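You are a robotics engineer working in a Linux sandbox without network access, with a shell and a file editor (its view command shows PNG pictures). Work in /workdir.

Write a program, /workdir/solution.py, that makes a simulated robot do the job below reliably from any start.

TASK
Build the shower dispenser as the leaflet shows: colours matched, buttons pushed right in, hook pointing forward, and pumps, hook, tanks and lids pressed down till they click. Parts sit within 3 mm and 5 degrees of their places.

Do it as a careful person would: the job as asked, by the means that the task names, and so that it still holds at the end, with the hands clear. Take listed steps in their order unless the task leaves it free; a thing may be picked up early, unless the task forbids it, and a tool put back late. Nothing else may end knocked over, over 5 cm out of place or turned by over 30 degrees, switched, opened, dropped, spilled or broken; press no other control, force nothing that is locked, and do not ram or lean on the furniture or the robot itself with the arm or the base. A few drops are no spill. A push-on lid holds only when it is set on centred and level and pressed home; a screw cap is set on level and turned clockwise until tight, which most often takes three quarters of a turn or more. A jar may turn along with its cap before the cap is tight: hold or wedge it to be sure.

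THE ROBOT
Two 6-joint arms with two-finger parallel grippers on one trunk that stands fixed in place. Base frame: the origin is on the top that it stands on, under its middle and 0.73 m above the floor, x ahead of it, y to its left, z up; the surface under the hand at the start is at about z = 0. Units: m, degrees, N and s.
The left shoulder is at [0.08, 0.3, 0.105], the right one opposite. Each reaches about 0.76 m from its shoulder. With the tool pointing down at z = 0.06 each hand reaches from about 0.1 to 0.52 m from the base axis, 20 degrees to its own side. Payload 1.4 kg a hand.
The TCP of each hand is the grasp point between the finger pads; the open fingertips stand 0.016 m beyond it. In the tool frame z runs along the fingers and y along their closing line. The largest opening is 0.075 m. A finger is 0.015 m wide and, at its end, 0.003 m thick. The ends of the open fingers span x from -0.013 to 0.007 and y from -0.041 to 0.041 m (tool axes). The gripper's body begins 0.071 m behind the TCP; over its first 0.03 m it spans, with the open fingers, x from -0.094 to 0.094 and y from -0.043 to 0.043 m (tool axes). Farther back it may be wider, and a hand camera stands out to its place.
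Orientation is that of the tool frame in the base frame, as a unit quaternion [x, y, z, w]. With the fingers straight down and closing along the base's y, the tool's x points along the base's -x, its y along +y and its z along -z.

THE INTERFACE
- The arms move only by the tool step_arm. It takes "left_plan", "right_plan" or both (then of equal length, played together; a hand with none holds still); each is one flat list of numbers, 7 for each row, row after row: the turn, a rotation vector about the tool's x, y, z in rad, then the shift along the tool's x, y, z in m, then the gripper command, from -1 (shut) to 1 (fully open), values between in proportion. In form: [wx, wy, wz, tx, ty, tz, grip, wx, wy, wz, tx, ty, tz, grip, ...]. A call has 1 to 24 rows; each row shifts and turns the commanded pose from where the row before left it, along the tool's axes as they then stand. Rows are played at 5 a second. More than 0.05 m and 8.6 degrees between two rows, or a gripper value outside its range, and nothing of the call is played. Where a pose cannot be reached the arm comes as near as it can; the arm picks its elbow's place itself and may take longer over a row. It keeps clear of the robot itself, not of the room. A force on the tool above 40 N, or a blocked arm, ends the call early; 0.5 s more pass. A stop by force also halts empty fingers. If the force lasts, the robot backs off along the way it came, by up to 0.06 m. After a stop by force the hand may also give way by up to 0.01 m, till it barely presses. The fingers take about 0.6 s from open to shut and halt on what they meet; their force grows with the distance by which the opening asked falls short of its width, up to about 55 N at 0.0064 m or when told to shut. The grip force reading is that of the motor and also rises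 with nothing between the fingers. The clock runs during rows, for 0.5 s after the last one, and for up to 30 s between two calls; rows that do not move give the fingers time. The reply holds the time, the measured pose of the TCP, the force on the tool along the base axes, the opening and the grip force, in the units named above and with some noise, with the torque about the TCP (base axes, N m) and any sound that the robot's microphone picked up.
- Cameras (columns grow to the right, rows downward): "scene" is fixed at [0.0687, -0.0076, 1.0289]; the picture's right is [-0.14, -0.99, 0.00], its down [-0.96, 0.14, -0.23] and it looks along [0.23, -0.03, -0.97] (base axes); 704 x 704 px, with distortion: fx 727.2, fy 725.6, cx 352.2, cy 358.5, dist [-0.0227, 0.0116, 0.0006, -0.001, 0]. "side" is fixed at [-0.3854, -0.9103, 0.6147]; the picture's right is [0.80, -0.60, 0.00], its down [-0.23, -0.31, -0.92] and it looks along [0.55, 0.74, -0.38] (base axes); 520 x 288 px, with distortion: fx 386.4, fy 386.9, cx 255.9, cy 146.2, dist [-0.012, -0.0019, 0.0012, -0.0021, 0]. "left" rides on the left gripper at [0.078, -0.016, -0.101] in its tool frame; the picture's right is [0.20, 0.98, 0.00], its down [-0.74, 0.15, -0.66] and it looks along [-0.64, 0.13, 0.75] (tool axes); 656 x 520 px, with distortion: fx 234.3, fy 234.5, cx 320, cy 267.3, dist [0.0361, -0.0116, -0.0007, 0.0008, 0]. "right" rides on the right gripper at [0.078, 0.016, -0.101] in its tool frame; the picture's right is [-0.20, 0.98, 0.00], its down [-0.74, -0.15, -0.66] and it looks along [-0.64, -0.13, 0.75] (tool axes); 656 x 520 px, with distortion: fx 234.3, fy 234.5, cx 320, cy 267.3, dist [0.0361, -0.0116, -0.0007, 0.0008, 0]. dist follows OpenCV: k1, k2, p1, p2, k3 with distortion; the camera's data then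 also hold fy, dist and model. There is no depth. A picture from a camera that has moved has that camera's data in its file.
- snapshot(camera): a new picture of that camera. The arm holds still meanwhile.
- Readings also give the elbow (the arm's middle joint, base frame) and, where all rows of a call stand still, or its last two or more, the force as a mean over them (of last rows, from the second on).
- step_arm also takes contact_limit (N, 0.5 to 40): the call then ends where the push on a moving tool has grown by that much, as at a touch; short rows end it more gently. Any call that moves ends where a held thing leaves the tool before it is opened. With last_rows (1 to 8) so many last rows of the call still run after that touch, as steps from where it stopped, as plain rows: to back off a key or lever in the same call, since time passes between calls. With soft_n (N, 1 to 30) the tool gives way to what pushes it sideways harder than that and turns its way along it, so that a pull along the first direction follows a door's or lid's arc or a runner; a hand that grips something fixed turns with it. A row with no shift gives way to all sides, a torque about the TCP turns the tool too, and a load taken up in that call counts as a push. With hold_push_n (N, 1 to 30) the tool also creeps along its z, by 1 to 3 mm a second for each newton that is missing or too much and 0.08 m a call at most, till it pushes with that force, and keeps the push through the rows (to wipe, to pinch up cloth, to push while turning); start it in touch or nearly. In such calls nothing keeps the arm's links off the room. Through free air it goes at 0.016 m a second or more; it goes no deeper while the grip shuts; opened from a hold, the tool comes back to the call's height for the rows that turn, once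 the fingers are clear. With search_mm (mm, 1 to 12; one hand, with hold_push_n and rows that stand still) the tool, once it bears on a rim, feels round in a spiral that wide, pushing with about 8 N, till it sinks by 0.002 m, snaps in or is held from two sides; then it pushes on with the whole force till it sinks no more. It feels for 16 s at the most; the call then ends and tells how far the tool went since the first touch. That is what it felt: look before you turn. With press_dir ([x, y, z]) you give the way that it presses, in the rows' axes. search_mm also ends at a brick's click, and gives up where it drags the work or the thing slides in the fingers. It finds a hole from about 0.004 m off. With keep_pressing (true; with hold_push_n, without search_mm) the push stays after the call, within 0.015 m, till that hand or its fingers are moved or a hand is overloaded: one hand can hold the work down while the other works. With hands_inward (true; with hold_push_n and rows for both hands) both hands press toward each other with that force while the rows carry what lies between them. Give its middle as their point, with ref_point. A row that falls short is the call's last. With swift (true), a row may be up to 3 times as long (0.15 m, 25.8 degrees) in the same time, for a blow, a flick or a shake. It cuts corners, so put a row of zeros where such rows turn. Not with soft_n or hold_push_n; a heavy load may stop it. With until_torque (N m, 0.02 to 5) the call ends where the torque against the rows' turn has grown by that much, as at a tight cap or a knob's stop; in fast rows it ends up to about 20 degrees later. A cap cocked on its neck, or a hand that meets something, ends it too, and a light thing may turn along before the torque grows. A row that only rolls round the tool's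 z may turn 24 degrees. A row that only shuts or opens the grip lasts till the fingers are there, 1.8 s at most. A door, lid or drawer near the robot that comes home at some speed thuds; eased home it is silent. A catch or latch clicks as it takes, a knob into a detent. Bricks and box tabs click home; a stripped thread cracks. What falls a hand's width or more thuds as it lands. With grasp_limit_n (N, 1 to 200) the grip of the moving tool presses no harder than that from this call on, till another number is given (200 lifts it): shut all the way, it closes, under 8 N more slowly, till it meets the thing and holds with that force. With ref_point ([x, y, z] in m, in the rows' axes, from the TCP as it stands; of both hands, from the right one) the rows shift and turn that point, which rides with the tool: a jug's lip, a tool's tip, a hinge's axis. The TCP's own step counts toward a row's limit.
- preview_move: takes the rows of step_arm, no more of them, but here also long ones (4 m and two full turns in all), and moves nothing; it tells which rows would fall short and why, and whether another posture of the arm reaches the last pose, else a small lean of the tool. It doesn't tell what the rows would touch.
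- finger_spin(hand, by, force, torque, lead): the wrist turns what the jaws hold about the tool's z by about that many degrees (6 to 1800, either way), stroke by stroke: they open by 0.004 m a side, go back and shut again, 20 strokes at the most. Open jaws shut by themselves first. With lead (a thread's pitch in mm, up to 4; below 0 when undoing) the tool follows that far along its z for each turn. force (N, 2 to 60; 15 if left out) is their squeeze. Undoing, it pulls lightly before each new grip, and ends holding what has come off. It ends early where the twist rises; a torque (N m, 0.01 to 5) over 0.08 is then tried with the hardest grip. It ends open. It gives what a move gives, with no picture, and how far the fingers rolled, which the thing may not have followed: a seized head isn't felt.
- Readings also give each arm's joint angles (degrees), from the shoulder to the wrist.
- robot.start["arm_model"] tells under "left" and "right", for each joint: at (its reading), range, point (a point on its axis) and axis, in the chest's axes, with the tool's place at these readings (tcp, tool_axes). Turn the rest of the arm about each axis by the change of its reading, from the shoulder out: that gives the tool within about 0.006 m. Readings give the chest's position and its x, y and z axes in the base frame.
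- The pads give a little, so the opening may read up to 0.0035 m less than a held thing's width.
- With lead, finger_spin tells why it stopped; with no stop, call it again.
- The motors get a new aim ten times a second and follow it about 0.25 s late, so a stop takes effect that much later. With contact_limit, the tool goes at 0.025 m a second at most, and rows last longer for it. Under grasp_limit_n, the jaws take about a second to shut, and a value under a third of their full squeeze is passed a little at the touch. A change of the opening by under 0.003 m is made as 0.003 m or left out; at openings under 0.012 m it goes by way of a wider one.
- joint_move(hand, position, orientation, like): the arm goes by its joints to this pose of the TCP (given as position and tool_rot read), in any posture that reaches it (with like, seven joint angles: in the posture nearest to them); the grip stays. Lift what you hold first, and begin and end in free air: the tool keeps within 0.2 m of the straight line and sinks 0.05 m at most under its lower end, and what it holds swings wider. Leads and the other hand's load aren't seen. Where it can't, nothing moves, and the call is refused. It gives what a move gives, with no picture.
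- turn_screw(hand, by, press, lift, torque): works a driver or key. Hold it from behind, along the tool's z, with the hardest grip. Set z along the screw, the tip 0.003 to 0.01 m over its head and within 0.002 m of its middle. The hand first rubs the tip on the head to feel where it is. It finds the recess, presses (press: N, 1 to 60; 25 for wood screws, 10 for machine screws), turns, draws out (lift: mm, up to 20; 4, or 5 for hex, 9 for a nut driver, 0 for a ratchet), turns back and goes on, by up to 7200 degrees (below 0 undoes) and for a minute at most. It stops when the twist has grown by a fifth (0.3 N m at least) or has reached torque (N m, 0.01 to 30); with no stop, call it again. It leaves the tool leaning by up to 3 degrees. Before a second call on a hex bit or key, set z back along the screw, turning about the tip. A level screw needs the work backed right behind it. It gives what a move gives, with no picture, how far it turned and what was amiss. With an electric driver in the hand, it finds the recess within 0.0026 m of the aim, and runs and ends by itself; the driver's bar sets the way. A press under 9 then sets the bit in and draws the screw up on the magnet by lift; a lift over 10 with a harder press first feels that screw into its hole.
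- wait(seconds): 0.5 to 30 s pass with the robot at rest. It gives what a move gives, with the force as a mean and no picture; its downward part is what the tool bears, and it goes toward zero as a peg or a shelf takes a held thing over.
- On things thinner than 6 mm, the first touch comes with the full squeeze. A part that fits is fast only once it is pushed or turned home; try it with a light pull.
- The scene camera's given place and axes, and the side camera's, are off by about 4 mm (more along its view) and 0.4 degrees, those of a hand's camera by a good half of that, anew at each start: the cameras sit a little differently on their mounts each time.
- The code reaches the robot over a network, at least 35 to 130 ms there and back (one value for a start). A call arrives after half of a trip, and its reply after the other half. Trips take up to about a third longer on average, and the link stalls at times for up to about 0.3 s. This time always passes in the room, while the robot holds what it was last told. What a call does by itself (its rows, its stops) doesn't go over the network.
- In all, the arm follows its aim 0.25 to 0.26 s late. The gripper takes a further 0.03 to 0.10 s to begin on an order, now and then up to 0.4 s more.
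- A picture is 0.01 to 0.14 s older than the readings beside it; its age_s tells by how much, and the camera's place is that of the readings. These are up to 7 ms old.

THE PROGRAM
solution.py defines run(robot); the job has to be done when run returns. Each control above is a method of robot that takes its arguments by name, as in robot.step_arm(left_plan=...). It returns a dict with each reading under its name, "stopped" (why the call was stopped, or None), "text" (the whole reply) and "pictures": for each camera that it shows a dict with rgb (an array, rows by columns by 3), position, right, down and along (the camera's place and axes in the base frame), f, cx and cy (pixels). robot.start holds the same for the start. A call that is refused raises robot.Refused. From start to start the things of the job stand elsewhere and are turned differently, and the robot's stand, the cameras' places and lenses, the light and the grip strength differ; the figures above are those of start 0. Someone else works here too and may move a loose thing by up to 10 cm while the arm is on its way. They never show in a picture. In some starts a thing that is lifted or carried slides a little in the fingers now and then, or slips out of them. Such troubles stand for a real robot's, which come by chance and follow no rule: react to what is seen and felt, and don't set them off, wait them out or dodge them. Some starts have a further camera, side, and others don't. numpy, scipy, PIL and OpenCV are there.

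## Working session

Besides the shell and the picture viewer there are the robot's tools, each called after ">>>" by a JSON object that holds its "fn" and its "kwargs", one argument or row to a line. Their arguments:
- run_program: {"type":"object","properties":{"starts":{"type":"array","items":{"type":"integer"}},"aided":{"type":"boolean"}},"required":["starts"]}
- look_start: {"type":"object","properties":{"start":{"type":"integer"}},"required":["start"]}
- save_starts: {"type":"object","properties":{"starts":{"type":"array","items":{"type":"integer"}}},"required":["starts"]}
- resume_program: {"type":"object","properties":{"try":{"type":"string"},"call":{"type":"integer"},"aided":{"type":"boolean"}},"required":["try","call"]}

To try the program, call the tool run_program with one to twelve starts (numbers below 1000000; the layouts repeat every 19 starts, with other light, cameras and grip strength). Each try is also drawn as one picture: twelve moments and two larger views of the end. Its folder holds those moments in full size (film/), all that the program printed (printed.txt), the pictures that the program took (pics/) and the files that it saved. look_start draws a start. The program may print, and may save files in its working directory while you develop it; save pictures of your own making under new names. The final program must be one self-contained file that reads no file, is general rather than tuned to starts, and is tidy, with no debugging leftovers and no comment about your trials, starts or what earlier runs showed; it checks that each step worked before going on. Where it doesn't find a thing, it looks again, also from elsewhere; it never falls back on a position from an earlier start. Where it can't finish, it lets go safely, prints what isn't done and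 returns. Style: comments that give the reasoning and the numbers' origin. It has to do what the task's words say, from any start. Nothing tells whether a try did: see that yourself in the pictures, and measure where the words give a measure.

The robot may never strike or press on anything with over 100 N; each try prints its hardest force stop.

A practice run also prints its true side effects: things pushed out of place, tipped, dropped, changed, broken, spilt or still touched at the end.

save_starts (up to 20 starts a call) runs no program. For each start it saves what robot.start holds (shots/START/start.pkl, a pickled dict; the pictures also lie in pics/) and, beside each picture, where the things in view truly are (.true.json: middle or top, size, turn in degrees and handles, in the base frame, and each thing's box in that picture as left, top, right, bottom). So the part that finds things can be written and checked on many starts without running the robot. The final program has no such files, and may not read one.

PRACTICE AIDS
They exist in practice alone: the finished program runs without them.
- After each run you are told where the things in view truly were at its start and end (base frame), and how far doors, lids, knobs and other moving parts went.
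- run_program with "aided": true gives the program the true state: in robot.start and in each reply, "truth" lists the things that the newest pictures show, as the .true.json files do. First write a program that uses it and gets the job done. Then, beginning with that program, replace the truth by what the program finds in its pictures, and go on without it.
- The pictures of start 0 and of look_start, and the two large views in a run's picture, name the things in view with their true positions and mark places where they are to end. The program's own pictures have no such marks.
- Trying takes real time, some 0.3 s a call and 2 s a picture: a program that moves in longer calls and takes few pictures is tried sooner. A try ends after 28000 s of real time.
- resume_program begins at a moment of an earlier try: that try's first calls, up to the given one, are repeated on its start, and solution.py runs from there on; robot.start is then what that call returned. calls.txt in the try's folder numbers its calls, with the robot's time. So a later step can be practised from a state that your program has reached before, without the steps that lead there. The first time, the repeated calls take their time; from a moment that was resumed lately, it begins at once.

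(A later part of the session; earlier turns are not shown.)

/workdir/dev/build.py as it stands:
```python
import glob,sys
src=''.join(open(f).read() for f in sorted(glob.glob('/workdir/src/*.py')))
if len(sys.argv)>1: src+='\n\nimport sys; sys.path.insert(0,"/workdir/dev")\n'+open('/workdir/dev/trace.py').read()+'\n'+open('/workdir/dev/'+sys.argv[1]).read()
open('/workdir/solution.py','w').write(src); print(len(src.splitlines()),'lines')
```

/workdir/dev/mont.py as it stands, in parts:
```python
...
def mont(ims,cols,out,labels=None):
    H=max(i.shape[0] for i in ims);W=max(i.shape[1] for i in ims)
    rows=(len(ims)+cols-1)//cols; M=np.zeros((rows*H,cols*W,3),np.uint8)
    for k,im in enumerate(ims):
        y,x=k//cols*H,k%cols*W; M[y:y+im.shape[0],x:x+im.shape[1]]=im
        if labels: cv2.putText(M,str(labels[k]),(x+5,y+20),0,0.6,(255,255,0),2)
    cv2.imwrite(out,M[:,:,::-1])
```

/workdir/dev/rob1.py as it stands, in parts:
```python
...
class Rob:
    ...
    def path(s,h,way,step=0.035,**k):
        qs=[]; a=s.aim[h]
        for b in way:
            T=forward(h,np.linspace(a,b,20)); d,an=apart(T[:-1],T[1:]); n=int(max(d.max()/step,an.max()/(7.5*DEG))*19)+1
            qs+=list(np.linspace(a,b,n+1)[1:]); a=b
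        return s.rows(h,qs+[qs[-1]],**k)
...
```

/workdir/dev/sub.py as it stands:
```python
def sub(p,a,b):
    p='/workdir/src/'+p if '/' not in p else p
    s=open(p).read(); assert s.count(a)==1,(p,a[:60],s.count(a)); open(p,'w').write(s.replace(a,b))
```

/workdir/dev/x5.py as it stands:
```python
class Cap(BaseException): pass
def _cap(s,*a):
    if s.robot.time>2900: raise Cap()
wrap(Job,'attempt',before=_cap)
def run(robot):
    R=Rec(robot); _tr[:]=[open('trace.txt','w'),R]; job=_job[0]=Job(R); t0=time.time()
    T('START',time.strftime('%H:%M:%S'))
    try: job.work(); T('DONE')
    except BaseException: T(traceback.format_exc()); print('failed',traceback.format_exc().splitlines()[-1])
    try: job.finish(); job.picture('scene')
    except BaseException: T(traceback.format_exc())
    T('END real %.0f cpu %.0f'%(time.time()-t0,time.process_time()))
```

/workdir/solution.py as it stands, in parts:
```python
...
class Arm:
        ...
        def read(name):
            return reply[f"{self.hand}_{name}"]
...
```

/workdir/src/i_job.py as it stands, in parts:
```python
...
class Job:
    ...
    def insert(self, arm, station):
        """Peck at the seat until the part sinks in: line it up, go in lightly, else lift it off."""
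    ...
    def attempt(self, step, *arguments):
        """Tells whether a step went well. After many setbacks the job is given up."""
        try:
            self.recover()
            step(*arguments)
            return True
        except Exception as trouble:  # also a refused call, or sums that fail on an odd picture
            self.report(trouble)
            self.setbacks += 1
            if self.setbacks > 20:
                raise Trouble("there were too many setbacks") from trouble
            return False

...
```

View /workdir/v/a.png

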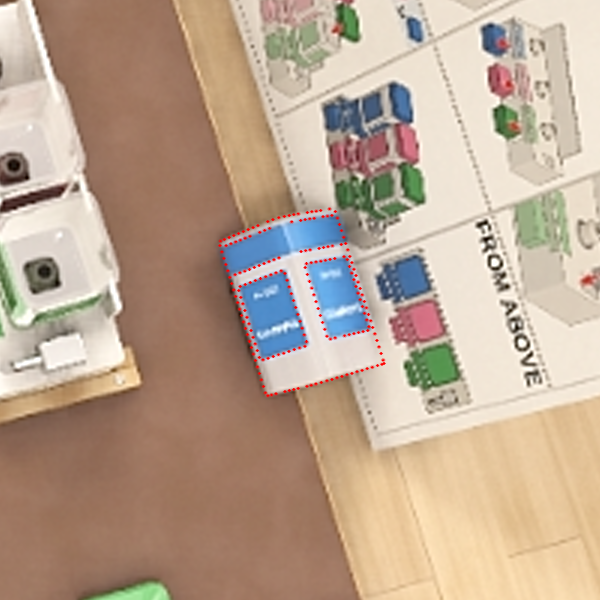

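```bash
cd /workdir/dev; python3 - <<'E'
from sub import sub
import re,glob
for f in glob.glob('../src/*.py'):
    s=open(f).read(); t=re.sub(r'(?m)^(\s+(?:self|part)\.debug = .*)$',r'\1  #DEV',s)
    if t!=s: open(f,'w').write(t); print(f)
sub('i_job.py','if self.setbacks > 20:','if self.setbacks > 30:')
open('build.py','w').write('''import glob,sys
src=''.join(open(f).read() for f in sorted(glob.glob('/workdir/src/*.py')))
if len(sys.argv)>1: src+='\\n\\nimport sys; sys.path.insert(0,"/workdir/dev")\\n'+open('/workdir/dev/trace.py').read()+'\\n'+open('/workdir/dev/'+sys.argv[1]).read()
else: src=''.join(l for l in src.splitlines(True) if '#DEV' not in l)
open('/workdir/solution.py','w').write(src); print(len(src.splitlines()),'lines')
''')
s=open('../src/a_geometry.py').read()
doc='''"""Builds the shower dispenser in the leaflet's order: pumps, buttons, hook, tanks, lids.

The arms' readings are off by far more than the parts have play, so the work is done by sight:

- Every thing has a small model of its edges, which is fitted to the pictures. The dispenser
  body is the landmark. Each picture of it corrects a running estimate of the arm's errors, and
  each picture of a held part tells how that lies in the fingers.
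- A planner picks the hand and the grasp. If no grasp fits both a part's place and its seat, the
  part is set down on the way and taken anew.
- A part is lined up over its seat, put in lightly, let go, looked at, and then pressed harder
  step by step until its catch is heard.
- A step that fails its check raises Trouble: the hand backs off, and the job looks and plans anew.

The numbers: sizes of the kit, its jig and the hand are measured from pictures; the arm's lengths
are those of its model; its friction and stiffness follow from its readings against its commands;
row lengths, force limits and sizes of errors come from the robot's description.
"""

'''
if not s.startswith('"""'): open('../src/a_geometry.py','w').write(doc+s)
E
grep -n "DEV" ../src/*; python3 build.py; cat lint.py; python3 lint.py; grep -n "debug" ../solution.py; python3 -c "import ast;ast.parse(open('../solution.py').read())"
```

```text
../src/f_bench.py
../src/i_job.py
../src/f_bench.py:221:        self.debug = best  #DEV
../src/f_bench.py:265:            part.debug = [round(one.score, 2) for one in fits]  #DEV
../src/f_bench.py:284:            part.debug = found.score  #DEV
../src/i_job.py:137:        self.debug = best  #DEV
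../src/i_job.py:402:        self.debug = found  #DEV
2306 lines
import ast,sys,glob,builtins,symtable,re
src=''.join(open(f).read() for f in sorted(glob.glob('/workdir/src/*.py'))) if len(sys.argv)<2 else open(sys.argv[1]).read()
top=symtable.symtable(src,'s','exec'); G={s.get_name() for s in top.get_symbols() if s.is_assigned() or s.is_imported() or s.is_namespace()}|set(dir(builtins))
def walk(t):
    for s in t.get_symbols():
        if s.is_global() and s.is_referenced() and s.get_name() not in G: print('undefined',s.get_name(),'in',t.get_name())
        if t.get_type()=='function' and s.is_local() and not s.is_referenced() and not s.get_name().startswith(('_','.')) and not any(s.get_name() in [x.get_name() for x in c.get_symbols()] for c in t.get_children()): print('unused local',s.get_name(),'in',t.get_name())
    for c in t.get_children(): walk(c)
walk(top)
tree=ast.parse(src); names=[n.id for n in ast.walk(tree) if isinstance(n,ast.Name) and isinstance(n.ctx,ast.Load)]
loads=[n.attr for n in ast.walk(tree) if isinstance(n,ast.Attribute) and isinstance(n.ctx,ast.Load)]
stores={n.attr for n in ast.walk(tree) if isinstance(n,ast.Attribute) and isinstance(n.ctx,ast.Store)}|{n.name for n in ast.walk(tree) if isinstance(n,ast.FunctionDef)}
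for g in G-set(dir(builtins))-{'run'}:
    if g not in names: print('unused global',g)
for a in stores:
    if a not in loads and a not in names and not a.startswith('__') and a!='run': print('unused attr',a)
for n in ast.walk(tree):
    if isinstance(n,ast.Attribute) and isinstance(n.ctx,ast.Load) and isinstance(n.value,ast.Name) and n.value.id in('self','arm','part','kind','plan','station','push','bench','view') and n.attr not in stores|{'score','count'}: print('unknown attr',n.value.id,n.attr,n.lineno)
print('long lines',sum(len(l)>120 for l in src.splitlines()),'of',len(src.splitlines()))
unused local middle in lambda
unused local half in rounded
unused local radius in rounded
unused local z in rounded
unused local angle in rounded
unused local looks in search
unused local grow in placed
unused local back in placed
unused local pose in sightings
unused local sigma in doubt
unused local points in sweep
unused local k in hand_balls
unused local radius in hand_balls
unused local back in hand_balls
unused local kind in of
unused local without in others
unused local taken in seats
unused local self in costs
unused local arm in boxes
unused local self in hover
unused local self in report
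unused attr debug
long lines 0 of 2311
```

>>> {"fn": "run_program", "kwargs": {
  "starts": [1000,1001,1002,1003,1004,1005,1006,1007,1008,1009,1010,1011]
}}

```text
start 1000: the program ran to its end; ended at 1379 s after 608 calls; force stops 0; side effects: none; picture: runs/026_start1000/film.png
truly, at the start (base frame, m): blue push button middle [0.288, -0.363, 0.023], turned -170.0 degrees; pink push button middle [0.271, 0.116, 0.023], turned -60.0 degrees; green push button middle [0.195, 0.258, 0.023], turned -41.0 degrees; pump unit middle [0.418, -0.132, 0.024], turned -134.0 degrees; blue shampoo tank middle [0.337, -0.199, 0.039], turned 164.0 degrees; blue tank lid middle [0.322, 0.28, 0.021], turned -90.0 degrees; pump unit middle [0.362, 0.147, 0.024], turned 107.0 degrees; pink conditioner tank middle [0.431, 0.287, 0.039], turned -104.0 degrees; pink tank lid middle [0.412, -0.325, 0.021], turned -90.0 degrees; pump unit middle [0.42, -0.381, 0.024], turned -128.0 degrees; green body wash tank middle [0.432, 0.123, 0.039], turned 40.0 degrees; green tank lid middle [0.322, -0.3, 0.021], turned -90.0 degrees; flannel hook middle [0.227, -0.28, 0.02], turned 149.0 degrees; small yellow t-shirt middle [0.407, 0.479, 0.028], its own corners (two of the hem, then the upper outer ends) [[0.344, 0.497, 0.002], [0.373, 0.41, 0.002], [0.403, 0.383, 0.001], [0.363, 0.561, 0.001]], the middle of its top edge [0.507, 0.458, 0.002], 20% lying open; dispenser body middle [0.318, -0.038, 0.057], turned -90.0 degrees; brown work board middle [0.322, -0.025, 0.01], turned -90.0 degrees
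truly, at the end (base frame, m): blue push button middle [0.28, 0.039, 0.037], turned 90.0 degrees; pink push button middle [0.28, -0.025, 0.037], turned -90.0 degrees; green push button middle [0.28, -0.089, 0.037], turned -90.0 degrees; pump unit middle [0.325, -0.089, 0.055], turned -73.0 degrees; blue shampoo tank middle [0.325, 0.039, 0.11], turned 90.0 degrees; blue tank lid middle [0.325, 0.039, 0.16], turned 180.0 degrees; pump unit middle [0.325, -0.025, 0.055], turned 170.0 degrees; pink conditioner tank middle [0.325, -0.025, 0.11], turned 90.0 degrees; pink tank lid middle [0.325, -0.025, 0.16], turned 1.0 degrees; pump unit middle [0.325, 0.039, 0.055], turned 174.0 degrees; green body wash tank middle [0.325, -0.089, 0.11], turned -89.0 degrees; green tank lid middle [0.325, -0.089, 0.16], turned -89.0 degrees; flannel hook middle [0.309, -0.135, 0.062], turned -90.0 degrees
All parts are in their places.

start 1001: the program ran to its end; ended at 1518 s after 660 calls; force stops 0; side effects: none; picture: runs/026_start1001/film.png
truly, at the start (base frame, m): blue push button middle [0.248, -0.262, 0.023], turned -100.0 degrees; pink push button middle [0.26, 0.244, 0.023], turned 77.0 degrees; green push button middle [0.2, 0.3, 0.023], turned -159.0 degrees; pump unit middle [0.54, 0.398, 0.012], turned 32.0 degrees; blue shampoo tank middle [0.4, -0.204, 0.039], turned 81.0 degrees; blue tank lid middle [0.303, 0.334, 0.021], turned -19.0 degrees; pump unit middle [0.412, 0.251, 0.024], turned 176.0 degrees; pink conditioner tank middle [0.412, 0.305, 0.06], turned -90.0 degrees; pink tank lid middle [0.419, -0.32, 0.021], turned -93.0 degrees; pump unit middle [0.434, -0.114, 0.024], turned 144.0 degrees; green body wash tank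 middle [0.406, 0.178, 0.039], turned 157.0 degrees; green tank lid middle [0.326, -0.321, 0.021], turned 63.0 degrees; flannel hook middle [0.234, -0.165, 0.036], turned -90.0 degrees; small yellow t-shirt middle [0.407, 0.529, 0.028], its own corners (two of the hem, then the upper outer ends) [[0.344, 0.547, 0.002], [0.373, 0.46, 0.002], [0.403, 0.433, 0.001], [0.363, 0.611, 0.001]], the middle of its top edge [0.507, 0.508, 0.002], 20% lying open; brown work board middle [0.322, 0.025, 0.01], turned -90.0 degrees; dispenser body middle [0.317, 0.012, 0.057], turned -90.0 degrees
truly, at the end (base frame, m): blue push button middle [0.28, 0.089, 0.037], turned 90.0 degrees; pink push button middle [0.28, 0.025, 0.037], turned 90.0 degrees; green push button middle [0.28, -0.039, 0.037], turned 90.0 degrees; pump unit middle [0.325, 0.025, 0.055], turned 103.0 degrees; blue shampoo tank middle [0.325, 0.089, 0.11], turned 91.0 degrees; blue tank lid middle [0.325, 0.089, 0.16], turned -179.0 degrees; pump unit middle [0.325, 0.089, 0.055], turned -155.0 degrees; pink conditioner tank middle [0.325, 0.025, 0.11], turned -90.0 degrees; pink tank lid middle [0.325, 0.025, 0.16], turned -1.0 degrees; pump unit middle [0.325, -0.039, 0.055], turned -173.0 degrees; green body wash tank middle [0.325, -0.039, 0.11], turned -90.0 degrees; green tank lid middle [0.325, -0.039, 0.16], turned 1.0 degrees; flannel hook middle [0.31, -0.085, 0.062], turned -90.0 degrees
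All parts are in their places.

start 1002: the program ran to its end; ended at 1622 s after 690 calls; force stops 0; side effects: none; picture: runs/026_start1002/film.png
truly, at the start (base frame, m): blue push button middle [0.175, -0.229, 0.023], turned 20.0 degrees; pink push button middle [0.221, 0.249, 0.023], turned -119.0 degrees; green push button middle [0.156, 0.361, 0.023], turned 118.0 degrees; pump unit middle [0.407, -0.008, 0.024], turned 140.0 degrees; blue shampoo tank middle [0.305, -0.093, 0.039], turned 4.0 degrees; blue tank lid middle [0.272, 0.38, 0.021], turned -90.0 degrees; pump unit middle [0.342, 0.116, 0.024], turned 150.0 degrees; pink conditioner tank middle [0.392, 0.397, 0.039], turned -14.0 degrees; pink tank lid middle [0.378, -0.29, 0.02], turned -57.0 degrees; pump unit middle [0.095, 0.038, 0.012], turned 166.0 degrees; green body wash tank middle [0.39, 0.242, 0.039], turned -1.0 degrees; green tank lid middle [0.278, -0.233, 0.021], turned 83.0 degrees; flannel hook middle [0.178, -0.09, 0.02], turned 141.0 degrees; dispenser leaflet middle [0.542, 0.075, 0.133], turned -90.0 degrees; brown work board middle [0.272, 0.075, 0.01], turned -90.0 degrees; dispenser body middle [0.268, 0.062, 0.057], turned -90.0 degrees
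truly, at the end (base frame, m): blue push button middle [0.23, 0.14, 0.037], turned 90.0 degrees; pink push button middle [0.23, 0.076, 0.037], turned 90.0 degrees; green push button middle [0.23, 0.012, 0.037], turned -90.0 degrees; pump unit middle [0.275, 0.075, 0.055], turned 178.0 degrees; blue shampoo tank middle [0.275, 0.139, 0.11], turned 90.0 degrees; blue tank lid middle [0.275, 0.139, 0.16], turned 90.0 degrees; pump unit middle [0.275, 0.011, 0.055], turned -154.0 degrees; pink conditioner tank middle [0.275, 0.075, 0.11], turned -179.0 degrees; pink tank lid middle [0.275, 0.075, 0.16], turned 92.0 degrees; pump unit middle [0.275, 0.139, 0.055], turned 25.0 degrees; green body wash tank middle [0.275, 0.011, 0.11], turned -90.0 degrees; green tank lid middle [0.275, 0.011, 0.16], turned 0.0 degrees; flannel hook middle [0.259, -0.035, 0.062], turned -90.0 degrees; small yellow t-shirt middle [0.357, 0.579, 0.028], its own corners (two of the hem, then the upper outer ends) [[0.294, 0.597, 0.002], [0.323, 0.51, 0.002], [0.353, 0.483, 0.001], [0.313, 0.661, 0.001]], the middle of its top edge [0.457, 0.558, 0.002], 20% lying open
Setback: the hook is not where it was.
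All parts are in their places.

start 1003: the program ran to its end; ended at 1409 s after 608 calls; force stops 0; side effects: none; picture: runs/026_start1003/film.png
truly, at the start (base frame, m): blue push button middle [0.238, -0.326, 0.023], turned -46.0 degrees; pink push button middle [0.22, 0.22, 0.023], turned 1.0 degrees; green push button middle [0.224, 0.291, 0.023], turned 43.0 degrees; pump unit middle [0.32, 0.176, 0.024], turned 90.0 degrees; blue shampoo tank middle [0.441, -0.185, 0.039], turned 2.0 degrees; blue tank lid middle [0.328, 0.32, 0.021], turned 56.0 degrees; pump unit middle [0.501, 0.327, 0.012], turned -63.0 degrees; pink conditioner tank middle [0.412, 0.305, 0.06], turned -90.0 degrees; pink tank lid middle [0.424, -0.342, 0.019], turned -115.0 degrees; pump unit middle [0.37, -0.136, 0.024], turned -102.0 degrees; green body wash tank middle [0.401, 0.194, 0.039], turned -174.0 degrees; green tank lid middle [0.319, -0.32, 0.021], turned -82.0 degrees; flannel hook middle [0.296, -0.216, 0.02], turned 178.0 degrees; small yellow t-shirt middle [0.407, 0.529, 0.028], its own corners (two of the hem, then the upper outer ends) [[0.344, 0.547, 0.002], [0.373, 0.46, 0.002], [0.403, 0.433, 0.001], [0.363, 0.611, 0.001]], the middle of its top edge [0.507, 0.508, 0.002], 20% lying open; brown work board middle [0.322, 0.025, 0.01], turned -90.0 degrees; dispenser body middle [0.317, 0.012, 0.057], turned -90.0 degrees
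truly, at the end (base frame, m): blue push button middle [0.28, 0.088, 0.037], turned -90.0 degrees; pink push button middle [0.28, 0.024, 0.037], turned -90.0 degrees; green push button middle [0.28, -0.039, 0.037], turned -90.0 degrees; pump unit middle [0.325, 0.088, 0.055], turned -132.0 degrees; blue shampoo tank middle [0.325, 0.088, 0.11], turned 180.0 degrees; blue tank lid middle [0.325, 0.088, 0.16], turned -90.0 degrees; pump unit middle [0.325, -0.04, 0.055], turned 175.0 degrees; pink conditioner tank middle [0.325, 0.024, 0.11], turned -180.0 degrees; pink tank lid middle [0.325, 0.024, 0.16], turned 1.0 degrees; pump unit middle [0.325, 0.024, 0.055], turned 169.0 degrees; green body wash tank middle [0.325, -0.04, 0.11], turned -90.0 degrees; green tank lid middle [0.325, -0.04, 0.16], turned 0.0 degrees; flannel hook middle [0.31, -0.086, 0.062], turned -90.0 degrees
All parts are in their places.

start 1004: the program ran to its end; ended at 1576 s after 711 calls; force stops 0; side effects: none; picture: runs/026_start1004/film.png
truly, at the start (base frame, m): blue push button middle [0.187, -0.495, 0.023], turned 79.0 degrees; pink push button middle [0.251, -0.036, 0.023], turned -161.0 degrees; green push button middle [0.237, 0.085, 0.023], turned -90.0 degrees; pump unit middle [0.404, -0.242, 0.024], turned 64.0 degrees; blue shampoo tank middle [0.45, -0.429, 0.039], turned 1.0 degrees; blue tank lid middle [0.295, 0.146, 0.021], turned 174.0 degrees; pump unit middle [0.409, -0.176, 0.024], turned 106.0 degrees; pink conditioner tank middle [0.356, 0.051, 0.039], turned -73.0 degrees; pink tank lid middle [0.436, -0.503, 0.021], turned -81.0 degrees; pump unit middle [0.324, -0.509, 0.024], turned 154.0 degrees; green body wash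 tank middle [0.445, -0.057, 0.04], turned -157.0 degrees; green tank lid middle [0.322, -0.45, 0.021], turned -90.0 degrees; flannel hook middle [0.256, -0.385, 0.02], turned -147.0 degrees; small yellow t-shirt middle [0.407, 0.329, 0.028], its own corners (two of the hem, then the upper outer ends) [[0.344, 0.347, 0.002], [0.373, 0.26, 0.002], [0.403, 0.233, 0.001], [0.363, 0.411, 0.001]], the middle of its top edge [0.507, 0.308, 0.002], 20% lying open; dispenser body middle [0.318, -0.188, 0.057], turned -90.0 degrees; brown work board middle [0.322, -0.175, 0.01], turned -90.0 degrees
truly, at the end (base frame, m): blue push button middle [0.28, -0.111, 0.037], turned 90.0 degrees; pink push button middle [0.281, -0.175, 0.037], turned -90.0 degrees; green push button middle [0.281, -0.239, 0.037], turned -90.0 degrees; pump unit middle [0.326, -0.175, 0.055], turned 160.0 degrees; blue shampoo tank middle [0.326, -0.111, 0.11], turned 180.0 degrees; blue tank lid middle [0.326, -0.111, 0.16], turned -90.0 degrees; pump unit middle [0.326, -0.239, 0.055], turned 127.0 degrees; pink conditioner tank middle [0.326, -0.175, 0.11], turned -90.0 degrees; pink tank lid middle [0.326, -0.175, 0.16], turned -1.0 degrees; pump unit middle [0.326, -0.111, 0.055], turned 153.0 degrees; green body wash tank middle [0.326, -0.239, 0.11], turned 91.0 degrees; green tank lid middle [0.326, -0.239, 0.16], turned -89.0 degrees; flannel hook middle [0.31, -0.285, 0.062], turned -90.0 degrees
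Setback: the left arm was stopped (out of reach).
Setback: the pink tank looks different each time.
Setback: the blue tank has shifted in the fingers.
All parts are in their places.

start 1005: the program ran to its end; ended at 1455 s after 642 calls; force stops 0; side effects: none; picture: runs/026_start1005/film.png
truly, at the start (base frame, m): blue push button middle [0.226, -0.283, 0.023], turned -72.0 degrees; pink push button middle [0.237, 0.205, 0.023], turned -90.0 degrees; green push button middle [0.204, 0.301, 0.023], turned 19.0 degrees; pump unit middle [0.432, 0.121, 0.024], turned -31.0 degrees; blue shampoo tank middle [0.377, -0.165, 0.039], turned 81.0 degrees; blue tank lid middle [0.356, 0.353, 0.021], turned 18.0 degrees; pump unit middle [0.293, 0.193, 0.024], turned 159.0 degrees; pink conditioner tank middle [0.441, 0.307, 0.039], turned 19.0 degrees; pink tank lid middle [0.431, -0.303, 0.021], turned -150.0 degrees; pump unit middle [0.452, -0.141, 0.024], turned -14.0 degrees; green body wash tank middle [0.441, 0.191, 0.039], turned -12.0 degrees; green tank lid middle [0.342, -0.275, 0.021], turned -147.0 degrees; flannel hook middle [0.234, -0.165, 0.036], turned -90.0 degrees; small yellow t-shirt middle [0.407, 0.529, 0.028], its own corners (two of the hem, then the upper outer ends) [[0.344, 0.547, 0.002], [0.373, 0.46, 0.002], [0.403, 0.433, 0.001], [0.363, 0.611, 0.001]], the middle of its top edge [0.507, 0.508, 0.002], 20% lying open; brown work board middle [0.322, 0.025, 0.01], turned -90.0 degrees; dispenser body middle [0.318, 0.012, 0.057], turned -90.0 degrees
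truly, at the end (base frame, m): blue push button middle [0.281, 0.09, 0.037], turned 90.0 degrees; pink push button middle [0.281, 0.026, 0.037], turned -90.0 degrees; green push button middle [0.281, -0.038, 0.037], turned -90.0 degrees; pump unit middle [0.326, 0.025, 0.055], turned 172.0 degrees; blue shampoo tank middle [0.326, 0.089, 0.11], turned -89.0 degrees; blue tank lid middle [0.326, 0.089, 0.16], turned -179.0 degrees; pump unit middle [0.326, -0.039, 0.055], turned -164.0 degrees; pink conditioner tank middle [0.326, 0.025, 0.11], turned 90.0 degrees; pink tank lid middle [0.326, 0.025, 0.16], turned -90.0 degrees; pump unit middle [0.326, 0.089, 0.055], turned -155.0 degrees; green body wash tank middle [0.326, -0.039, 0.11], turned -90.0 degrees; green tank lid middle [0.326, -0.039, 0.16], turned 1.0 degrees; flannel hook middle [0.31, -0.085, 0.062], turned -90.0 degrees
All parts are in their places.

start 1006: the program ran to its end; ended at 1464 s after 622 calls; force stops 0; side effects: none; picture: runs/026_start1006/film.png
truly, at the start (base frame, m): blue push button middle [0.147, -0.228, 0.023], turned 138.0 degrees; pink push button middle [0.206, 0.229, 0.023], turned 164.0 degrees; green push button middle [0.15, 0.329, 0.023], turned -23.0 degrees; pump unit middle [0.434, 0.247, 0.012], turned 0.0 degrees; blue shampoo tank middle [0.355, -0.114, 0.039], turned 136.0 degrees; blue tank lid middle [0.272, 0.38, 0.021], turned -90.0 degrees; pump unit middle [0.34, 0.149, 0.024], turned -162.0 degrees; pink conditioner tank middle [0.355, 0.318, 0.039], turned -22.0 degrees; pink tank lid middle [0.393, -0.239, 0.021], turned 128.0 degrees; pump unit middle [0.427, -0.171, 0.017], turned -26.0 degrees; green body wash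 tank middle [0.323, 0.224, 0.039], turned -36.0 degrees; green tank lid middle [0.263, -0.272, 0.021], turned -92.0 degrees; flannel hook middle [0.228, -0.125, 0.02], turned -122.0 degrees; dispenser leaflet middle [0.542, 0.075, 0.133], turned -90.0 degrees; dispenser body middle [0.268, 0.062, 0.057], turned -90.0 degrees; brown work board middle [0.272, 0.075, 0.01], turned -90.0 degrees
truly, at the end (base frame, m): blue push button middle [0.23, 0.14, 0.037], turned -90.0 degrees; pink push button middle [0.229, 0.075, 0.037], turned 90.0 degrees; green push button middle [0.229, 0.011, 0.037], turned 90.0 degrees; pump unit middle [0.275, 0.139, 0.055], turned -82.0 degrees; blue shampoo tank middle [0.275, 0.139, 0.11], turned 89.0 degrees; blue tank lid middle [0.275, 0.139, 0.16], turned 89.0 degrees; pump unit middle [0.275, 0.075, 0.055], turned 165.0 degrees; pink conditioner tank middle [0.275, 0.075, 0.11], turned -180.0 degrees; pink tank lid middle [0.275, 0.075, 0.16], turned -180.0 degrees; pump unit middle [0.275, 0.011, 0.055], turned 156.0 degrees; green body wash tank middle [0.275, 0.011, 0.11], turned -91.0 degrees; green tank lid middle [0.275, 0.011, 0.16], turned 179.0 degrees; flannel hook middle [0.259, -0.035, 0.062], turned -90.0 degrees
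All parts are in their places.

start 1007: the program ran to its end; ended at 1460 s after 637 calls; force stops 0; side effects: none; picture: runs/026_start1007/film.png
truly, at the start (base frame, m): blue push button middle [0.257, -0.278, 0.023], turned 70.0 degrees; pink push button middle [0.255, 0.2, 0.023], turned 135.0 degrees; green push button middle [0.196, 0.261, 0.023], turned 82.0 degrees; pump unit middle [0.488, 0.269, 0.012], turned 53.0 degrees; blue shampoo tank middle [0.366, -0.174, 0.039], turned 85.0 degrees; blue tank lid middle [0.31, 0.34, 0.021], turned -80.0 degrees; pump unit middle [0.336, 0.217, 0.024], turned 64.0 degrees; pink conditioner tank middle [0.412, 0.305, 0.06], turned -90.0 degrees; pink tank lid middle [0.448, -0.261, 0.021], turned -148.0 degrees; pump unit middle [0.356, -0.303, 0.024], turned 158.0 degrees; green body wash tank middle [0.408, 0.168, 0.039], turned 168.0 degrees; green tank lid middle [0.322, -0.25, 0.021], turned -90.0 degrees; flannel hook middle [0.242, -0.149, 0.02], turned -110.0 degrees; small yellow t-shirt middle [0.407, 0.529, 0.028], its own corners (two of the hem, then the upper outer ends) [[0.344, 0.547, 0.002], [0.373, 0.46, 0.002], [0.403, 0.433, 0.001], [0.363, 0.611, 0.001]], the middle of its top edge [0.507, 0.508, 0.002], 20% lying open; brown work board middle [0.322, 0.025, 0.01], turned -90.0 degrees; dispenser body middle [0.318, 0.012, 0.057], turned -90.0 degrees
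truly, at the end (base frame, m): blue push button middle [0.281, 0.089, 0.037], turned -90.0 degrees; pink push button middle [0.28, 0.025, 0.037], turned 91.0 degrees; green push button middle [0.281, -0.038, 0.037], turned 90.0 degrees; pump unit middle [0.326, 0.089, 0.055], turned 156.0 degrees; blue shampoo tank middle [0.326, 0.089, 0.11], turned 89.0 degrees; blue tank lid middle [0.326, 0.089, 0.16], turned 90.0 degrees; pump unit middle [0.326, -0.039, 0.055], turned -151.0 degrees; pink conditioner tank middle [0.326, 0.025, 0.11], turned 180.0 degrees; pink tank lid middle [0.326, 0.025, 0.16], turned 0.0 degrees; pump unit middle [0.326, 0.025, 0.055], turned 165.0 degrees; green body wash tank middle [0.326, -0.039, 0.11], turned -90.0 degrees; green tank lid middle [0.326, -0.039, 0.16], turned -90.0 degrees; flannel hook middle [0.31, -0.085, 0.062], turned -90.0 degrees
All parts are in their places.

start 1008: the program ran to its end; ended at 1479 s after 642 calls; force stops 0; side effects: none; picture: runs/026_start1008/film.png
truly, at the start (base frame, m): blue push button middle [0.226, -0.324, 0.023], turned -95.0 degrees; pink push button middle [0.218, 0.113, 0.023], turned -90.0 degrees; green push button middle [0.252, 0.262, 0.023], turned -32.0 degrees; pump unit middle [0.415, -0.134, 0.024], turned -130.0 degrees; blue shampoo tank middle [0.42, -0.199, 0.039], turned -2.0 degrees; blue tank lid middle [0.322, 0.28, 0.021], turned -90.0 degrees; pump unit middle [0.406, -0.08, 0.024], turned -160.0 degrees; pink conditioner tank middle [0.455, 0.279, 0.039], turned -35.0 degrees; pink tank lid middle [0.352, -0.407, 0.016], turned -162.0 degrees; pump unit middle [0.488, -0.26, 0.012], turned 54.0 degrees; green body wash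 tank middle [0.393, 0.173, 0.039], turned 174.0 degrees; green tank lid middle [0.308, -0.319, 0.021], turned 180.0 degrees; flannel hook middle [0.277, -0.196, 0.02], turned -80.0 degrees; small yellow t-shirt middle [0.407, 0.479, 0.028], its own corners (two of the hem, then the upper outer ends) [[0.344, 0.497, 0.002], [0.373, 0.41, 0.002], [0.403, 0.383, 0.001], [0.363, 0.561, 0.001]], the middle of its top edge [0.507, 0.458, 0.002], 20% lying open; dispenser body middle [0.318, -0.038, 0.057], turned -90.0 degrees; brown work board middle [0.322, -0.025, 0.01], turned -90.0 degrees
truly, at the end (base frame, m): blue push button middle [0.28, 0.039, 0.037], turned 90.0 degrees; pink push button middle [0.28, -0.025, 0.037], turned -90.0 degrees; green push button middle [0.28, -0.088, 0.037], turned -90.0 degrees; blue shampoo tank middle [0.325, 0.039, 0.11], turned 90.0 degrees; blue tank lid middle [0.325, 0.039, 0.16], turned 90.0 degrees; pump unit middle [0.325, 0.039, 0.055], turned -131.0 degrees; pink conditioner tank middle [0.325, -0.025, 0.11], turned -90.0 degrees; pink tank lid middle [0.325, -0.025, 0.16], turned 0.0 degrees; pump unit middle [0.325, -0.025, 0.055], turned 39.0 degrees; green body wash tank middle [0.325, -0.089, 0.11], turned -90.0 degrees; green tank lid middle [0.325, -0.089, 0.16], turned 0.0 degrees; flannel hook middle [0.309, -0.135, 0.062], turned -89.0 degrees
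All parts are in their places.

start 1009: the program ran to its end; ended at 3968 s after 2028 calls; force stops 0; side effects: none; picture: runs/026_start1009/film.png
truly, at the start (base frame, m): blue push button middle [0.274, -0.345, 0.019], turned 6.0 degrees; pink push button middle [0.234, 0.187, 0.023], turned -90.0 degrees; green push button middle [0.237, 0.285, 0.023], turned -90.0 degrees; pump unit middle [0.293, 0.221, 0.024], turned -171.0 degrees; blue shampoo tank middle [0.432, -0.167, 0.039], turned -2.0 degrees; blue tank lid middle [0.322, 0.33, 0.021], turned -90.0 degrees; pump unit middle [0.333, 0.265, 0.024], turned -88.0 degrees; pink conditioner tank middle [0.448, 0.263, 0.039], turned -11.0 degrees; pink tank lid middle [0.412, -0.275, 0.021], turned -90.0 degrees; pump unit middle [0.426, -0.351, 0.017], turned -142.0 degrees; green body wash tank middle [0.412, 0.158, 0.039], turned -44.0 degrees; green tank lid middle [0.325, -0.235, 0.021], turned 149.0 degrees; flannel hook middle [0.254, -0.186, 0.02], turned -158.0 degrees; small yellow t-shirt middle [0.407, 0.529, 0.028], its own corners (two of the hem, then the upper outer ends) [[0.344, 0.547, 0.002], [0.373, 0.46, 0.002], [0.403, 0.433, 0.001], [0.363, 0.611, 0.001]], the middle of its top edge [0.507, 0.508, 0.002], 20% lying open; brown work board middle [0.322, 0.025, 0.01], turned -90.0 degrees; dispenser body middle [0.318, 0.012, 0.057], turned -90.0 degrees
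truly, at the end (base frame, m): blue push button middle [0.28, 0.087, 0.037], turned 90.0 degrees; pink push button middle [0.28, 0.024, 0.037], turned 90.0 degrees; green push button middle [0.28, -0.04, 0.037], turned 90.0 degrees; pump unit middle [0.325, 0.088, 0.055], turned -159.0 degrees; blue shampoo tank middle [0.325, 0.088, 0.11], turned -90.0 degrees; blue tank lid middle [0.325, 0.088, 0.16], turned 90.0 degrees; pump unit middle [0.325, -0.04, 0.055], turned -179.0 degrees; pink conditioner tank middle [0.325, 0.024, 0.11], turned -89.0 degrees; pink tank lid middle [0.325, 0.024, 0.16], turned -90.0 degrees; pump unit middle [0.325, 0.024, 0.055], turned 154.0 degrees; green body wash tank middle [0.325, -0.04, 0.11], turned -90.0 degrees; green tank lid middle [0.325, -0.04, 0.16], turned -179.0 degrees; flannel hook middle [0.31, -0.086, 0.062], turned -90.0 degrees
Setback: the blue button has shifted in the fingers.
Setback: the blue button has shifted in the fingers.
Setback: the left arm is held up.
Setback: the blue tank has shifted in the fingers.
Setback: the left arm is held up.
Setback: the left arm is held up.
Setback: the left arm is held up.
Setback: the left arm is held up.
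Setback: the left arm is held up.
Setback: the green tank looks different each time.
Setback: the green tank looks different each time.
Setback: the green tank looks different each time.
Setback: the right arm is held up.
Setback: the right arm is held up.
Setback: the right arm is held up.
Setback: the green tank is not in its seat.
The green tank is down, but no click was heard.
Setback: the blue lid does not go into its seat.
Setback: the green lid does not go into its seat.
Setback: the blue lid does not go into its seat.
Setback: the blue lid does not go into its seat.
Setback: the blue lid does not go into its seat.
Setback: the green lid does not go into its seat.
Setback: the green lid does not go into its seat.
Setback: the blue lid does not go into its seat.
Setback: the green lid does not go into its seat.
All parts are in their places.

start 1010: the program ran to its end; ended at 1638 s after 698 calls; force stops 0; side effects: none; picture: runs/026_start1010/film.png
truly, at the start (base frame, m): blue push button middle [0.226, -0.241, 0.023], turned -123.0 degrees; pink push button middle [0.277, 0.244, 0.023], turned 51.0 degrees; green push button middle [0.198, 0.365, 0.023], turned -33.0 degrees; pump unit middle [0.45, 0.158, 0.024], turned 148.0 degrees; blue shampoo tank middle [0.412, -0.125, 0.06], turned -90.0 degrees; blue tank lid middle [0.305, 0.404, 0.021], turned 13.0 degrees; pump unit middle [0.477, 0.294, 0.017], turned 23.0 degrees; pink conditioner tank middle [0.445, 0.368, 0.039], turned 40.0 degrees; pink tank lid middle [0.451, -0.293, 0.018], turned 179.0 degrees; pump unit middle [0.347, -0.276, 0.024], turned 133.0 degrees; green body wash tank middle [0.369, 0.285, 0.039], turned 175.0 degrees; green tank lid middle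 [0.335, -0.153, 0.021], turned -134.0 degrees; flannel hook middle [0.235, -0.136, 0.02], turned 91.0 degrees; dispenser body middle [0.318, 0.062, 0.057], turned -90.0 degrees; brown work board middle [0.322, 0.075, 0.01], turned -90.0 degrees; small yellow t-shirt middle [0.407, 0.579, 0.028], its own corners (two of the hem, then the upper outer ends) [[0.344, 0.597, 0.002], [0.373, 0.51, 0.002], [0.403, 0.483, 0.001], [0.363, 0.661, 0.001]], the middle of its top edge [0.507, 0.558, 0.002], 20% lying open
truly, at the end (base frame, m): blue push button middle [0.28, 0.139, 0.037], turned -90.0 degrees; pink push button middle [0.28, 0.074, 0.037], turned 90.0 degrees; green push button middle [0.28, 0.011, 0.037], turned -90.0 degrees; pump unit middle [0.325, 0.011, 0.055], turned 153.0 degrees; blue shampoo tank middle [0.325, 0.139, 0.11], turned -89.0 degrees; blue tank lid middle [0.325, 0.139, 0.16], turned -179.0 degrees; pump unit middle [0.325, 0.075, 0.055], turned 137.0 degrees; pink conditioner tank middle [0.325, 0.075, 0.11], turned -90.0 degrees; pink tank lid middle [0.325, 0.075, 0.16], turned 0.0 degrees; pump unit middle [0.325, 0.139, 0.055], turned -153.0 degrees; green body wash tank middle [0.325, 0.011, 0.11], turned 180.0 degrees; green tank lid middle [0.325, 0.011, 0.16], turned 180.0 degrees; flannel hook middle [0.309, -0.036, 0.062], turned -90.0 degrees
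All parts are in their places.

start 1011: the program ran to its end; ended at 1343 s after 591 calls; force stops 0; side effects: none; picture: runs/026_start1011/film.png
truly, at the start (base frame, m): blue push button middle [0.237, -0.235, 0.023], turned -90.0 degrees; pink push button middle [0.237, 0.148, 0.023], turned 145.0 degrees; green push button middle [0.223, 0.231, 0.023], turned 12.0 degrees; pump unit middle [0.343, 0.172, 0.024], turned -130.0 degrees; blue shampoo tank middle [0.412, -0.175, 0.06], turned -90.0 degrees; blue tank lid middle [0.322, 0.33, 0.021], turned -90.0 degrees; pump unit middle [0.472, 0.328, 0.018], turned 26.0 degrees; pink conditioner tank middle [0.406, 0.328, 0.039], turned -82.0 degrees; pink tank lid middle [0.439, -0.302, 0.021], turned -179.0 degrees; pump unit middle [0.462, -0.115, 0.024], turned -93.0 degrees; green body wash tank middle [0.446, 0.207, 0.039], turned 9.0 degrees; green tank lid middle [0.33, -0.272, 0.021], turned -78.0 degrees; flannel hook middle [0.267, -0.168, 0.02], turned -72.0 degrees; small yellow t-shirt middle [0.407, 0.529, 0.028], its own corners (two of the hem, then the upper outer ends) [[0.344, 0.547, 0.002], [0.373, 0.46, 0.002], [0.403, 0.433, 0.001], [0.363, 0.611, 0.001]], the middle of its top edge [0.507, 0.508, 0.002], 20% lying open; brown work board middle [0.322, 0.025, 0.01], turned -90.0 degrees; dispenser body middle [0.318, 0.012, 0.057], turned -90.0 degrees
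truly, at the end (base frame, m): blue push button middle [0.28, 0.089, 0.037], turned -90.0 degrees; pink push button middle [0.28, 0.025, 0.037], turned 90.0 degrees; green push button middle [0.28, -0.038, 0.037], turned -90.0 degrees; pump unit middle [0.325, 0.025, 0.055], turned 175.0 degrees; blue shampoo tank middle [0.325, 0.089, 0.11], turned -90.0 degrees; blue tank lid middle [0.325, 0.089, 0.16], turned 90.0 degrees; pump unit middle [0.325, -0.039, 0.055], turned -171.0 degrees; pink conditioner tank middle [0.325, 0.025, 0.11], turned 90.0 degrees; pink tank lid middle [0.325, 0.025, 0.16], turned -90.0 degrees; pump unit middle [0.325, 0.089, 0.055], turned -92.0 degrees; green body wash tank middle [0.325, -0.039, 0.11], turned -90.0 degrees; green tank lid middle [0.325, -0.039, 0.16], turned 90.0 degrees; flannel hook middle [0.31, -0.085, 0.062], turned -90.0 degrees
All parts are in their places.
```

```bash
cd /workdir; cp solution.py v/plain_026.py; cp -r src v/src_026; ls runs/026_start1009; ls runs/026_start1009/pics | wc -l; ls runs/026_start1009/pics | head -8; sed -n 1,5p runs/026_start1009/calls.txt | cut -c1-300; cat runs/026_start1009/printed.txt | head -5; df -h /workdir | tail -1; cat dev/rec.py
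```

```text
calls.txt
film
film.png
pics
printed.txt
solution.py
924
000_left.json
000_left.png
000_right.json
000_right.png
000_scene.json
000_scene.png
000_side.json
000_side.png
1 2.2 s step_arm
2 7.7 s step_arm
3 9.8 s step_arm
4 11.6 s step_arm
5 17.0 s step_arm
Setback: the blue button has shifted in the fingers.
Setback: the blue button has shifted in the fingers.
Setback: the left arm is held up.
Setback: the blue tank has shifted in the fingers.
Setback: the left arm is held up.
/dev/vda        252G   14G   69G  17% /
"""dev wrapper: records every call, and can replay them."""
import pickle,cv2,numpy as np,os,time
def pack(r):
    r=dict(r)
    if 'pictures' in r: r['pictures']={c:dict(p,rgb=cv2.imencode('.png',p['rgb'],[cv2.IMWRITE_PNG_COMPRESSION,1])[1]) for c,p in r['pictures'].items()}
    return r
def unpack(r):
    r=dict(r)
    if 'pictures' in r: r['pictures']={c:dict(p,rgb=cv2.imdecode(p['rgb'],1)) for c,p in r['pictures'].items()}
    return r
class Rec:
    def __init__(s,robot,n0=0):
        s.robot=robot; s.start=robot.start; s.Refused=robot.Refused; s.f=open('log.pkl','wb'); s.n=n0; s.last=robot.start; s.truth=robot.start.get('truth'); s.time=0; s.k_=0
        s.put(('start',{'n0':n0},pack(robot.start)))
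    def put(s,x):
        if s.f.tell()>25e6: s.k=getattr(s,'k_',0)+1; s.k_=s.k; s.f.close(); s.f=open('log%d.pkl'%s.k,'wb')
        pickle.dump(x,s.f); s.f.flush()
    def __getattr__(s,name):
        if name.startswith('__'): raise AttributeError(name)
        def call(**k):
            r=getattr(s.robot,name)(**k); s.n+=1; s.put((name,k,pack(r)))
            if 'left_position' in r: s.last=r; s.time=r['time']
            if r.get('truth'): s.truth=r['truth']
            return r
        return call
def load_log(d):
    L=[]
    for k in range(99):
        p=os.path.join(d,'log%s.pkl'%(k or ''))
        if not os.path.exists(p): break
        f=open(p,'rb')
        while True:
            try: L.append(pickle.load(f))
            except Exception: break
    return L
class End(BaseException): pass
class Replay:
    class Refused(Exception): pass
    def __init__(s,d,n=0,stop=None):
        s.L=load_log(d); s.start=unpack(s.L[0][2]); s.n0=s.L[0][1].get('n0',0); s.n=s.n0; s.stop=stop or len(s.L)-1+s.n0; s.last=s.start; s.truth=s.start.get('truth'); s.time=0
    def __getattr__(s,name):
        if name.startswith('__'): raise AttributeError(name)
        def call(**k):
            if s.n>=s.stop: raise End('end')
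            s.n+=1; nm,kk,r=s.L[s.n-s.n0]
            if nm!=name or set(k)!=set(kk): raise End(f'call {s.n} differs: {nm} {list(kk)} vs {name} {list(k)}')
            if 'left_position' in r: s.last=r; s.time=r['time']
            if r.get('truth'): s.truth=r['truth']
            return unpack(r)
        return call
```

View /workdir/runs/026_start1009/film.png

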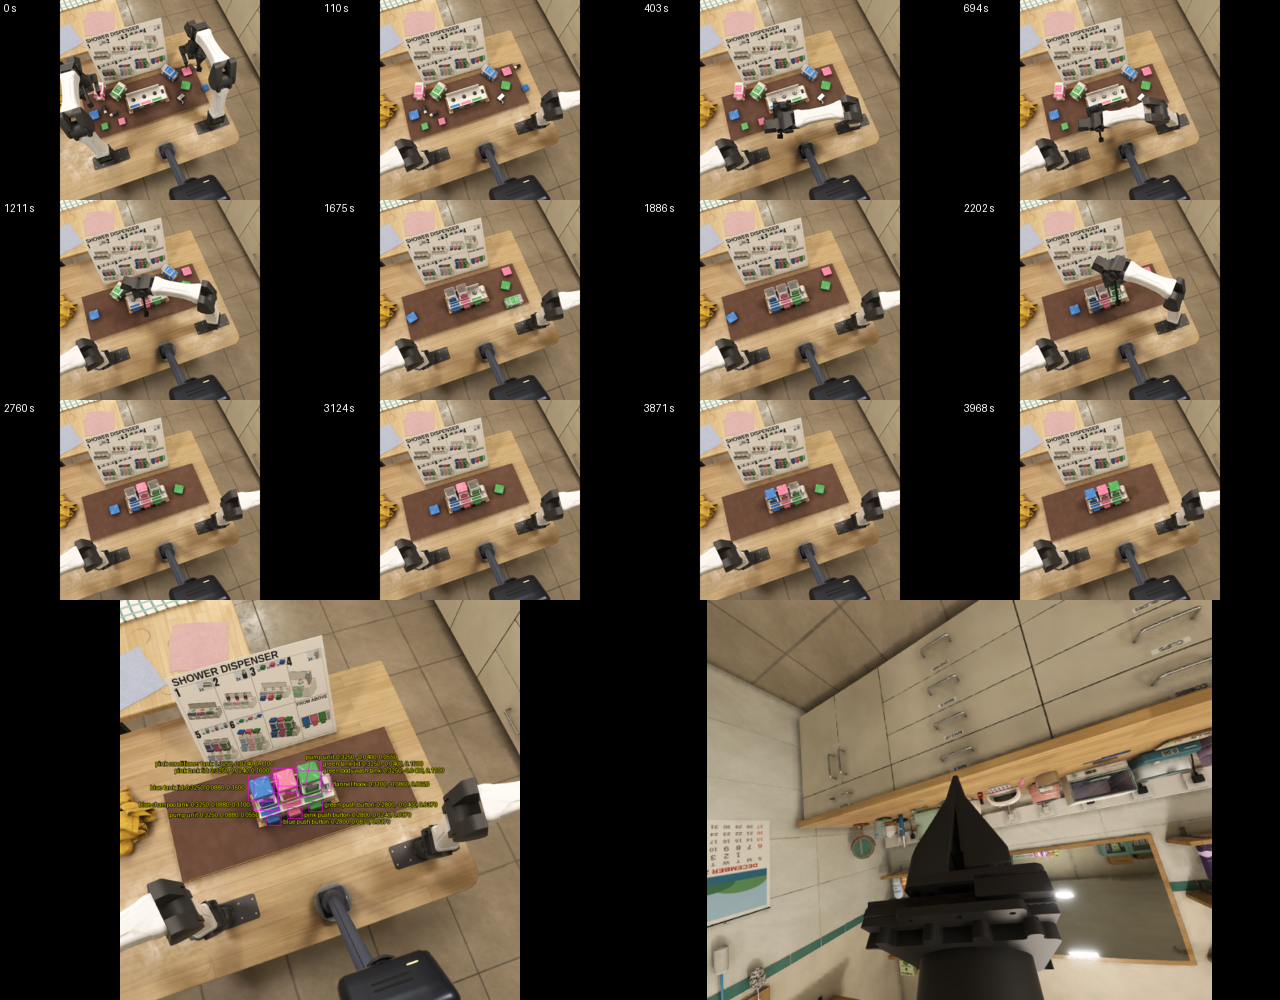

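```bash
cd /workdir/dev; grep snapshot ../runs/026_start1009/calls.txt | awk '{print NR, $0}' | awk 'NR%25==0' | cut -c1-80 | tr '\n' ';'; ls ../runs/026_start1009/pics | grep png | sed -n '200,470p' | tr '\n' ' ' | sed 's/.png//g; s/_left/L/g; s/_right/R/g; s/_scene/S/g'; cat ../runs/026_start1009/pics/300_*.json; cat mont.py
```

```text
25 99 265.1 s snapshot;50 222 539.4 s snapshot;75 341 805.5 s snapshot;100 474 1091.4 s snapshot;125 592 1396.1 s snapshot;150 703 1685.3 s snapshot;175 786 1857.8 s snapshot;200 897 2055.0 s snapshot;225 997 2218.8 s snapshot;250 1113 2409.6 s snapshot;275 1226 2623.1 s snapshot;300 1343 2820.2 s snapshot;325 1456 3008.3 s snapshot;350 1552 3162.5 s snapshot;375 1648 3317.0 s snapshot;400 1763 3504.1 s snapshot;425 1863 3661.7 s snapshot;450 1985 3879.1 s snapshot;1709L 1711L 1717L 1721L 1724L 1730L 1734L 1740L 1745L 1747L 1753L 1757L 1763L 1767L 1773L 1779L 1781L 1787L 1791L 1797L 179S 1801L 1804L 1810L 1815L 1817L 181R 1824S 1827R 1832R 1834R 1838R 1840R 1844R 1849R 1853R 1856R 1860R 1865R 186R 1870R 1874R 1878R 1882R 1884R 1888R 1893R 1895R 1900R 1906R 190R 1910R 1915R 1920R 1925R 1927R 1934S 1937L 1943L 1945L 1948L 1954L 1958L 1964L 1969L 1972L 1978L 1982L 1984L 1990L 1995L 199R 2003L 2009L 2014L 2020L 2024L 2026L 2031L 2036L 2047S 204R 2050R 2056R 2058R 2061R 2067R 2071R 2074R 2078R 2091L 209R 213R 220S 222R 229R 233R 239R 241R 247R 253R 255R 260R 265R 270R 275R 277R 285S 288L 294L 296L 307L 309L 311L 319S 322R 329R 331R 340R 344R 348R 352R 365R 369S 372R 378R 380R 385R 389R 393R 404R 413R 421R 425S 427L 432L 435L 445R 451R 453R 460R 463R 468R 477R 486R 489S 492R 498R 501R 504R 507R 511R 523S 526L 532L 535L 545R 551R 554R 559R 562R 566R 580R 583S 586R 592R 594R 604L 606L 612L 615L 617L 623L 626L 631L 636L 641L 645L 648L 653L 657L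 664S 666L 671L 674L 678L 683L 688L 698L 707L 719L 722S 725L 730L 733L 743R 745R 747R 749R 751R 753S 756R 758R 760R 762R 764R 767S 769R 771R 773R 775R 777R 779S 782R 784R 786R 792R 795R 797R 801R 803R 806R 810R 818R 827R 838L 841S 842S 846R 849R 852S 855L 861L 864L 867L 873L 877L 883L 888L 892L 898L 901L 903L 910L 913L 919L 923L 929L 932L 938L 944L 950L 954L 960L 965L 967L 975S 978R 983R 985R 989R 993R 997R import pickle,cv2,numpy as np,sys
def mont(ims,cols,out,labels=None):
    H=max(i.shape[0] for i in ims);W=max(i.shape[1] for i in ims)
    rows=(len(ims)+cols-1)//cols; M=np.zeros((rows*H,cols*W,3),np.uint8)
    for k,im in enumerate(ims):
        y,x=k//cols*H,k%cols*W; M[y:y+im.shape[0],x:x+im.shape[1]]=im
        if labels: cv2.putText(M,str(labels[k]),(x+5,y+20),0,0.6,(255,255,0),2)
    cv2.imwrite(out,M[:,:,::-1])cat: '../runs/026_start1009/pics/300_*.json': No such file or directory
```

```bash
cd /workdir/dev; cat > pm.py <<'E'
"""pm.py RUN n1 n2 ...: montage of a run's own pictures"""
import sys,glob,cv2
from mont import mont
d='../runs/'+sys.argv[1]+'/pics/'; ns=sys.argv[2:]
ims=[cv2.imread(glob.glob(d+'%03d_*.png'%int(n))[0])[:,:,::-1] for n in ns]
mont(ims,3,'../v/a.png',ns)
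E
python3 pm.py 026_start1009 877 903 1724 1840 745 771
```

```text
(no output)
```

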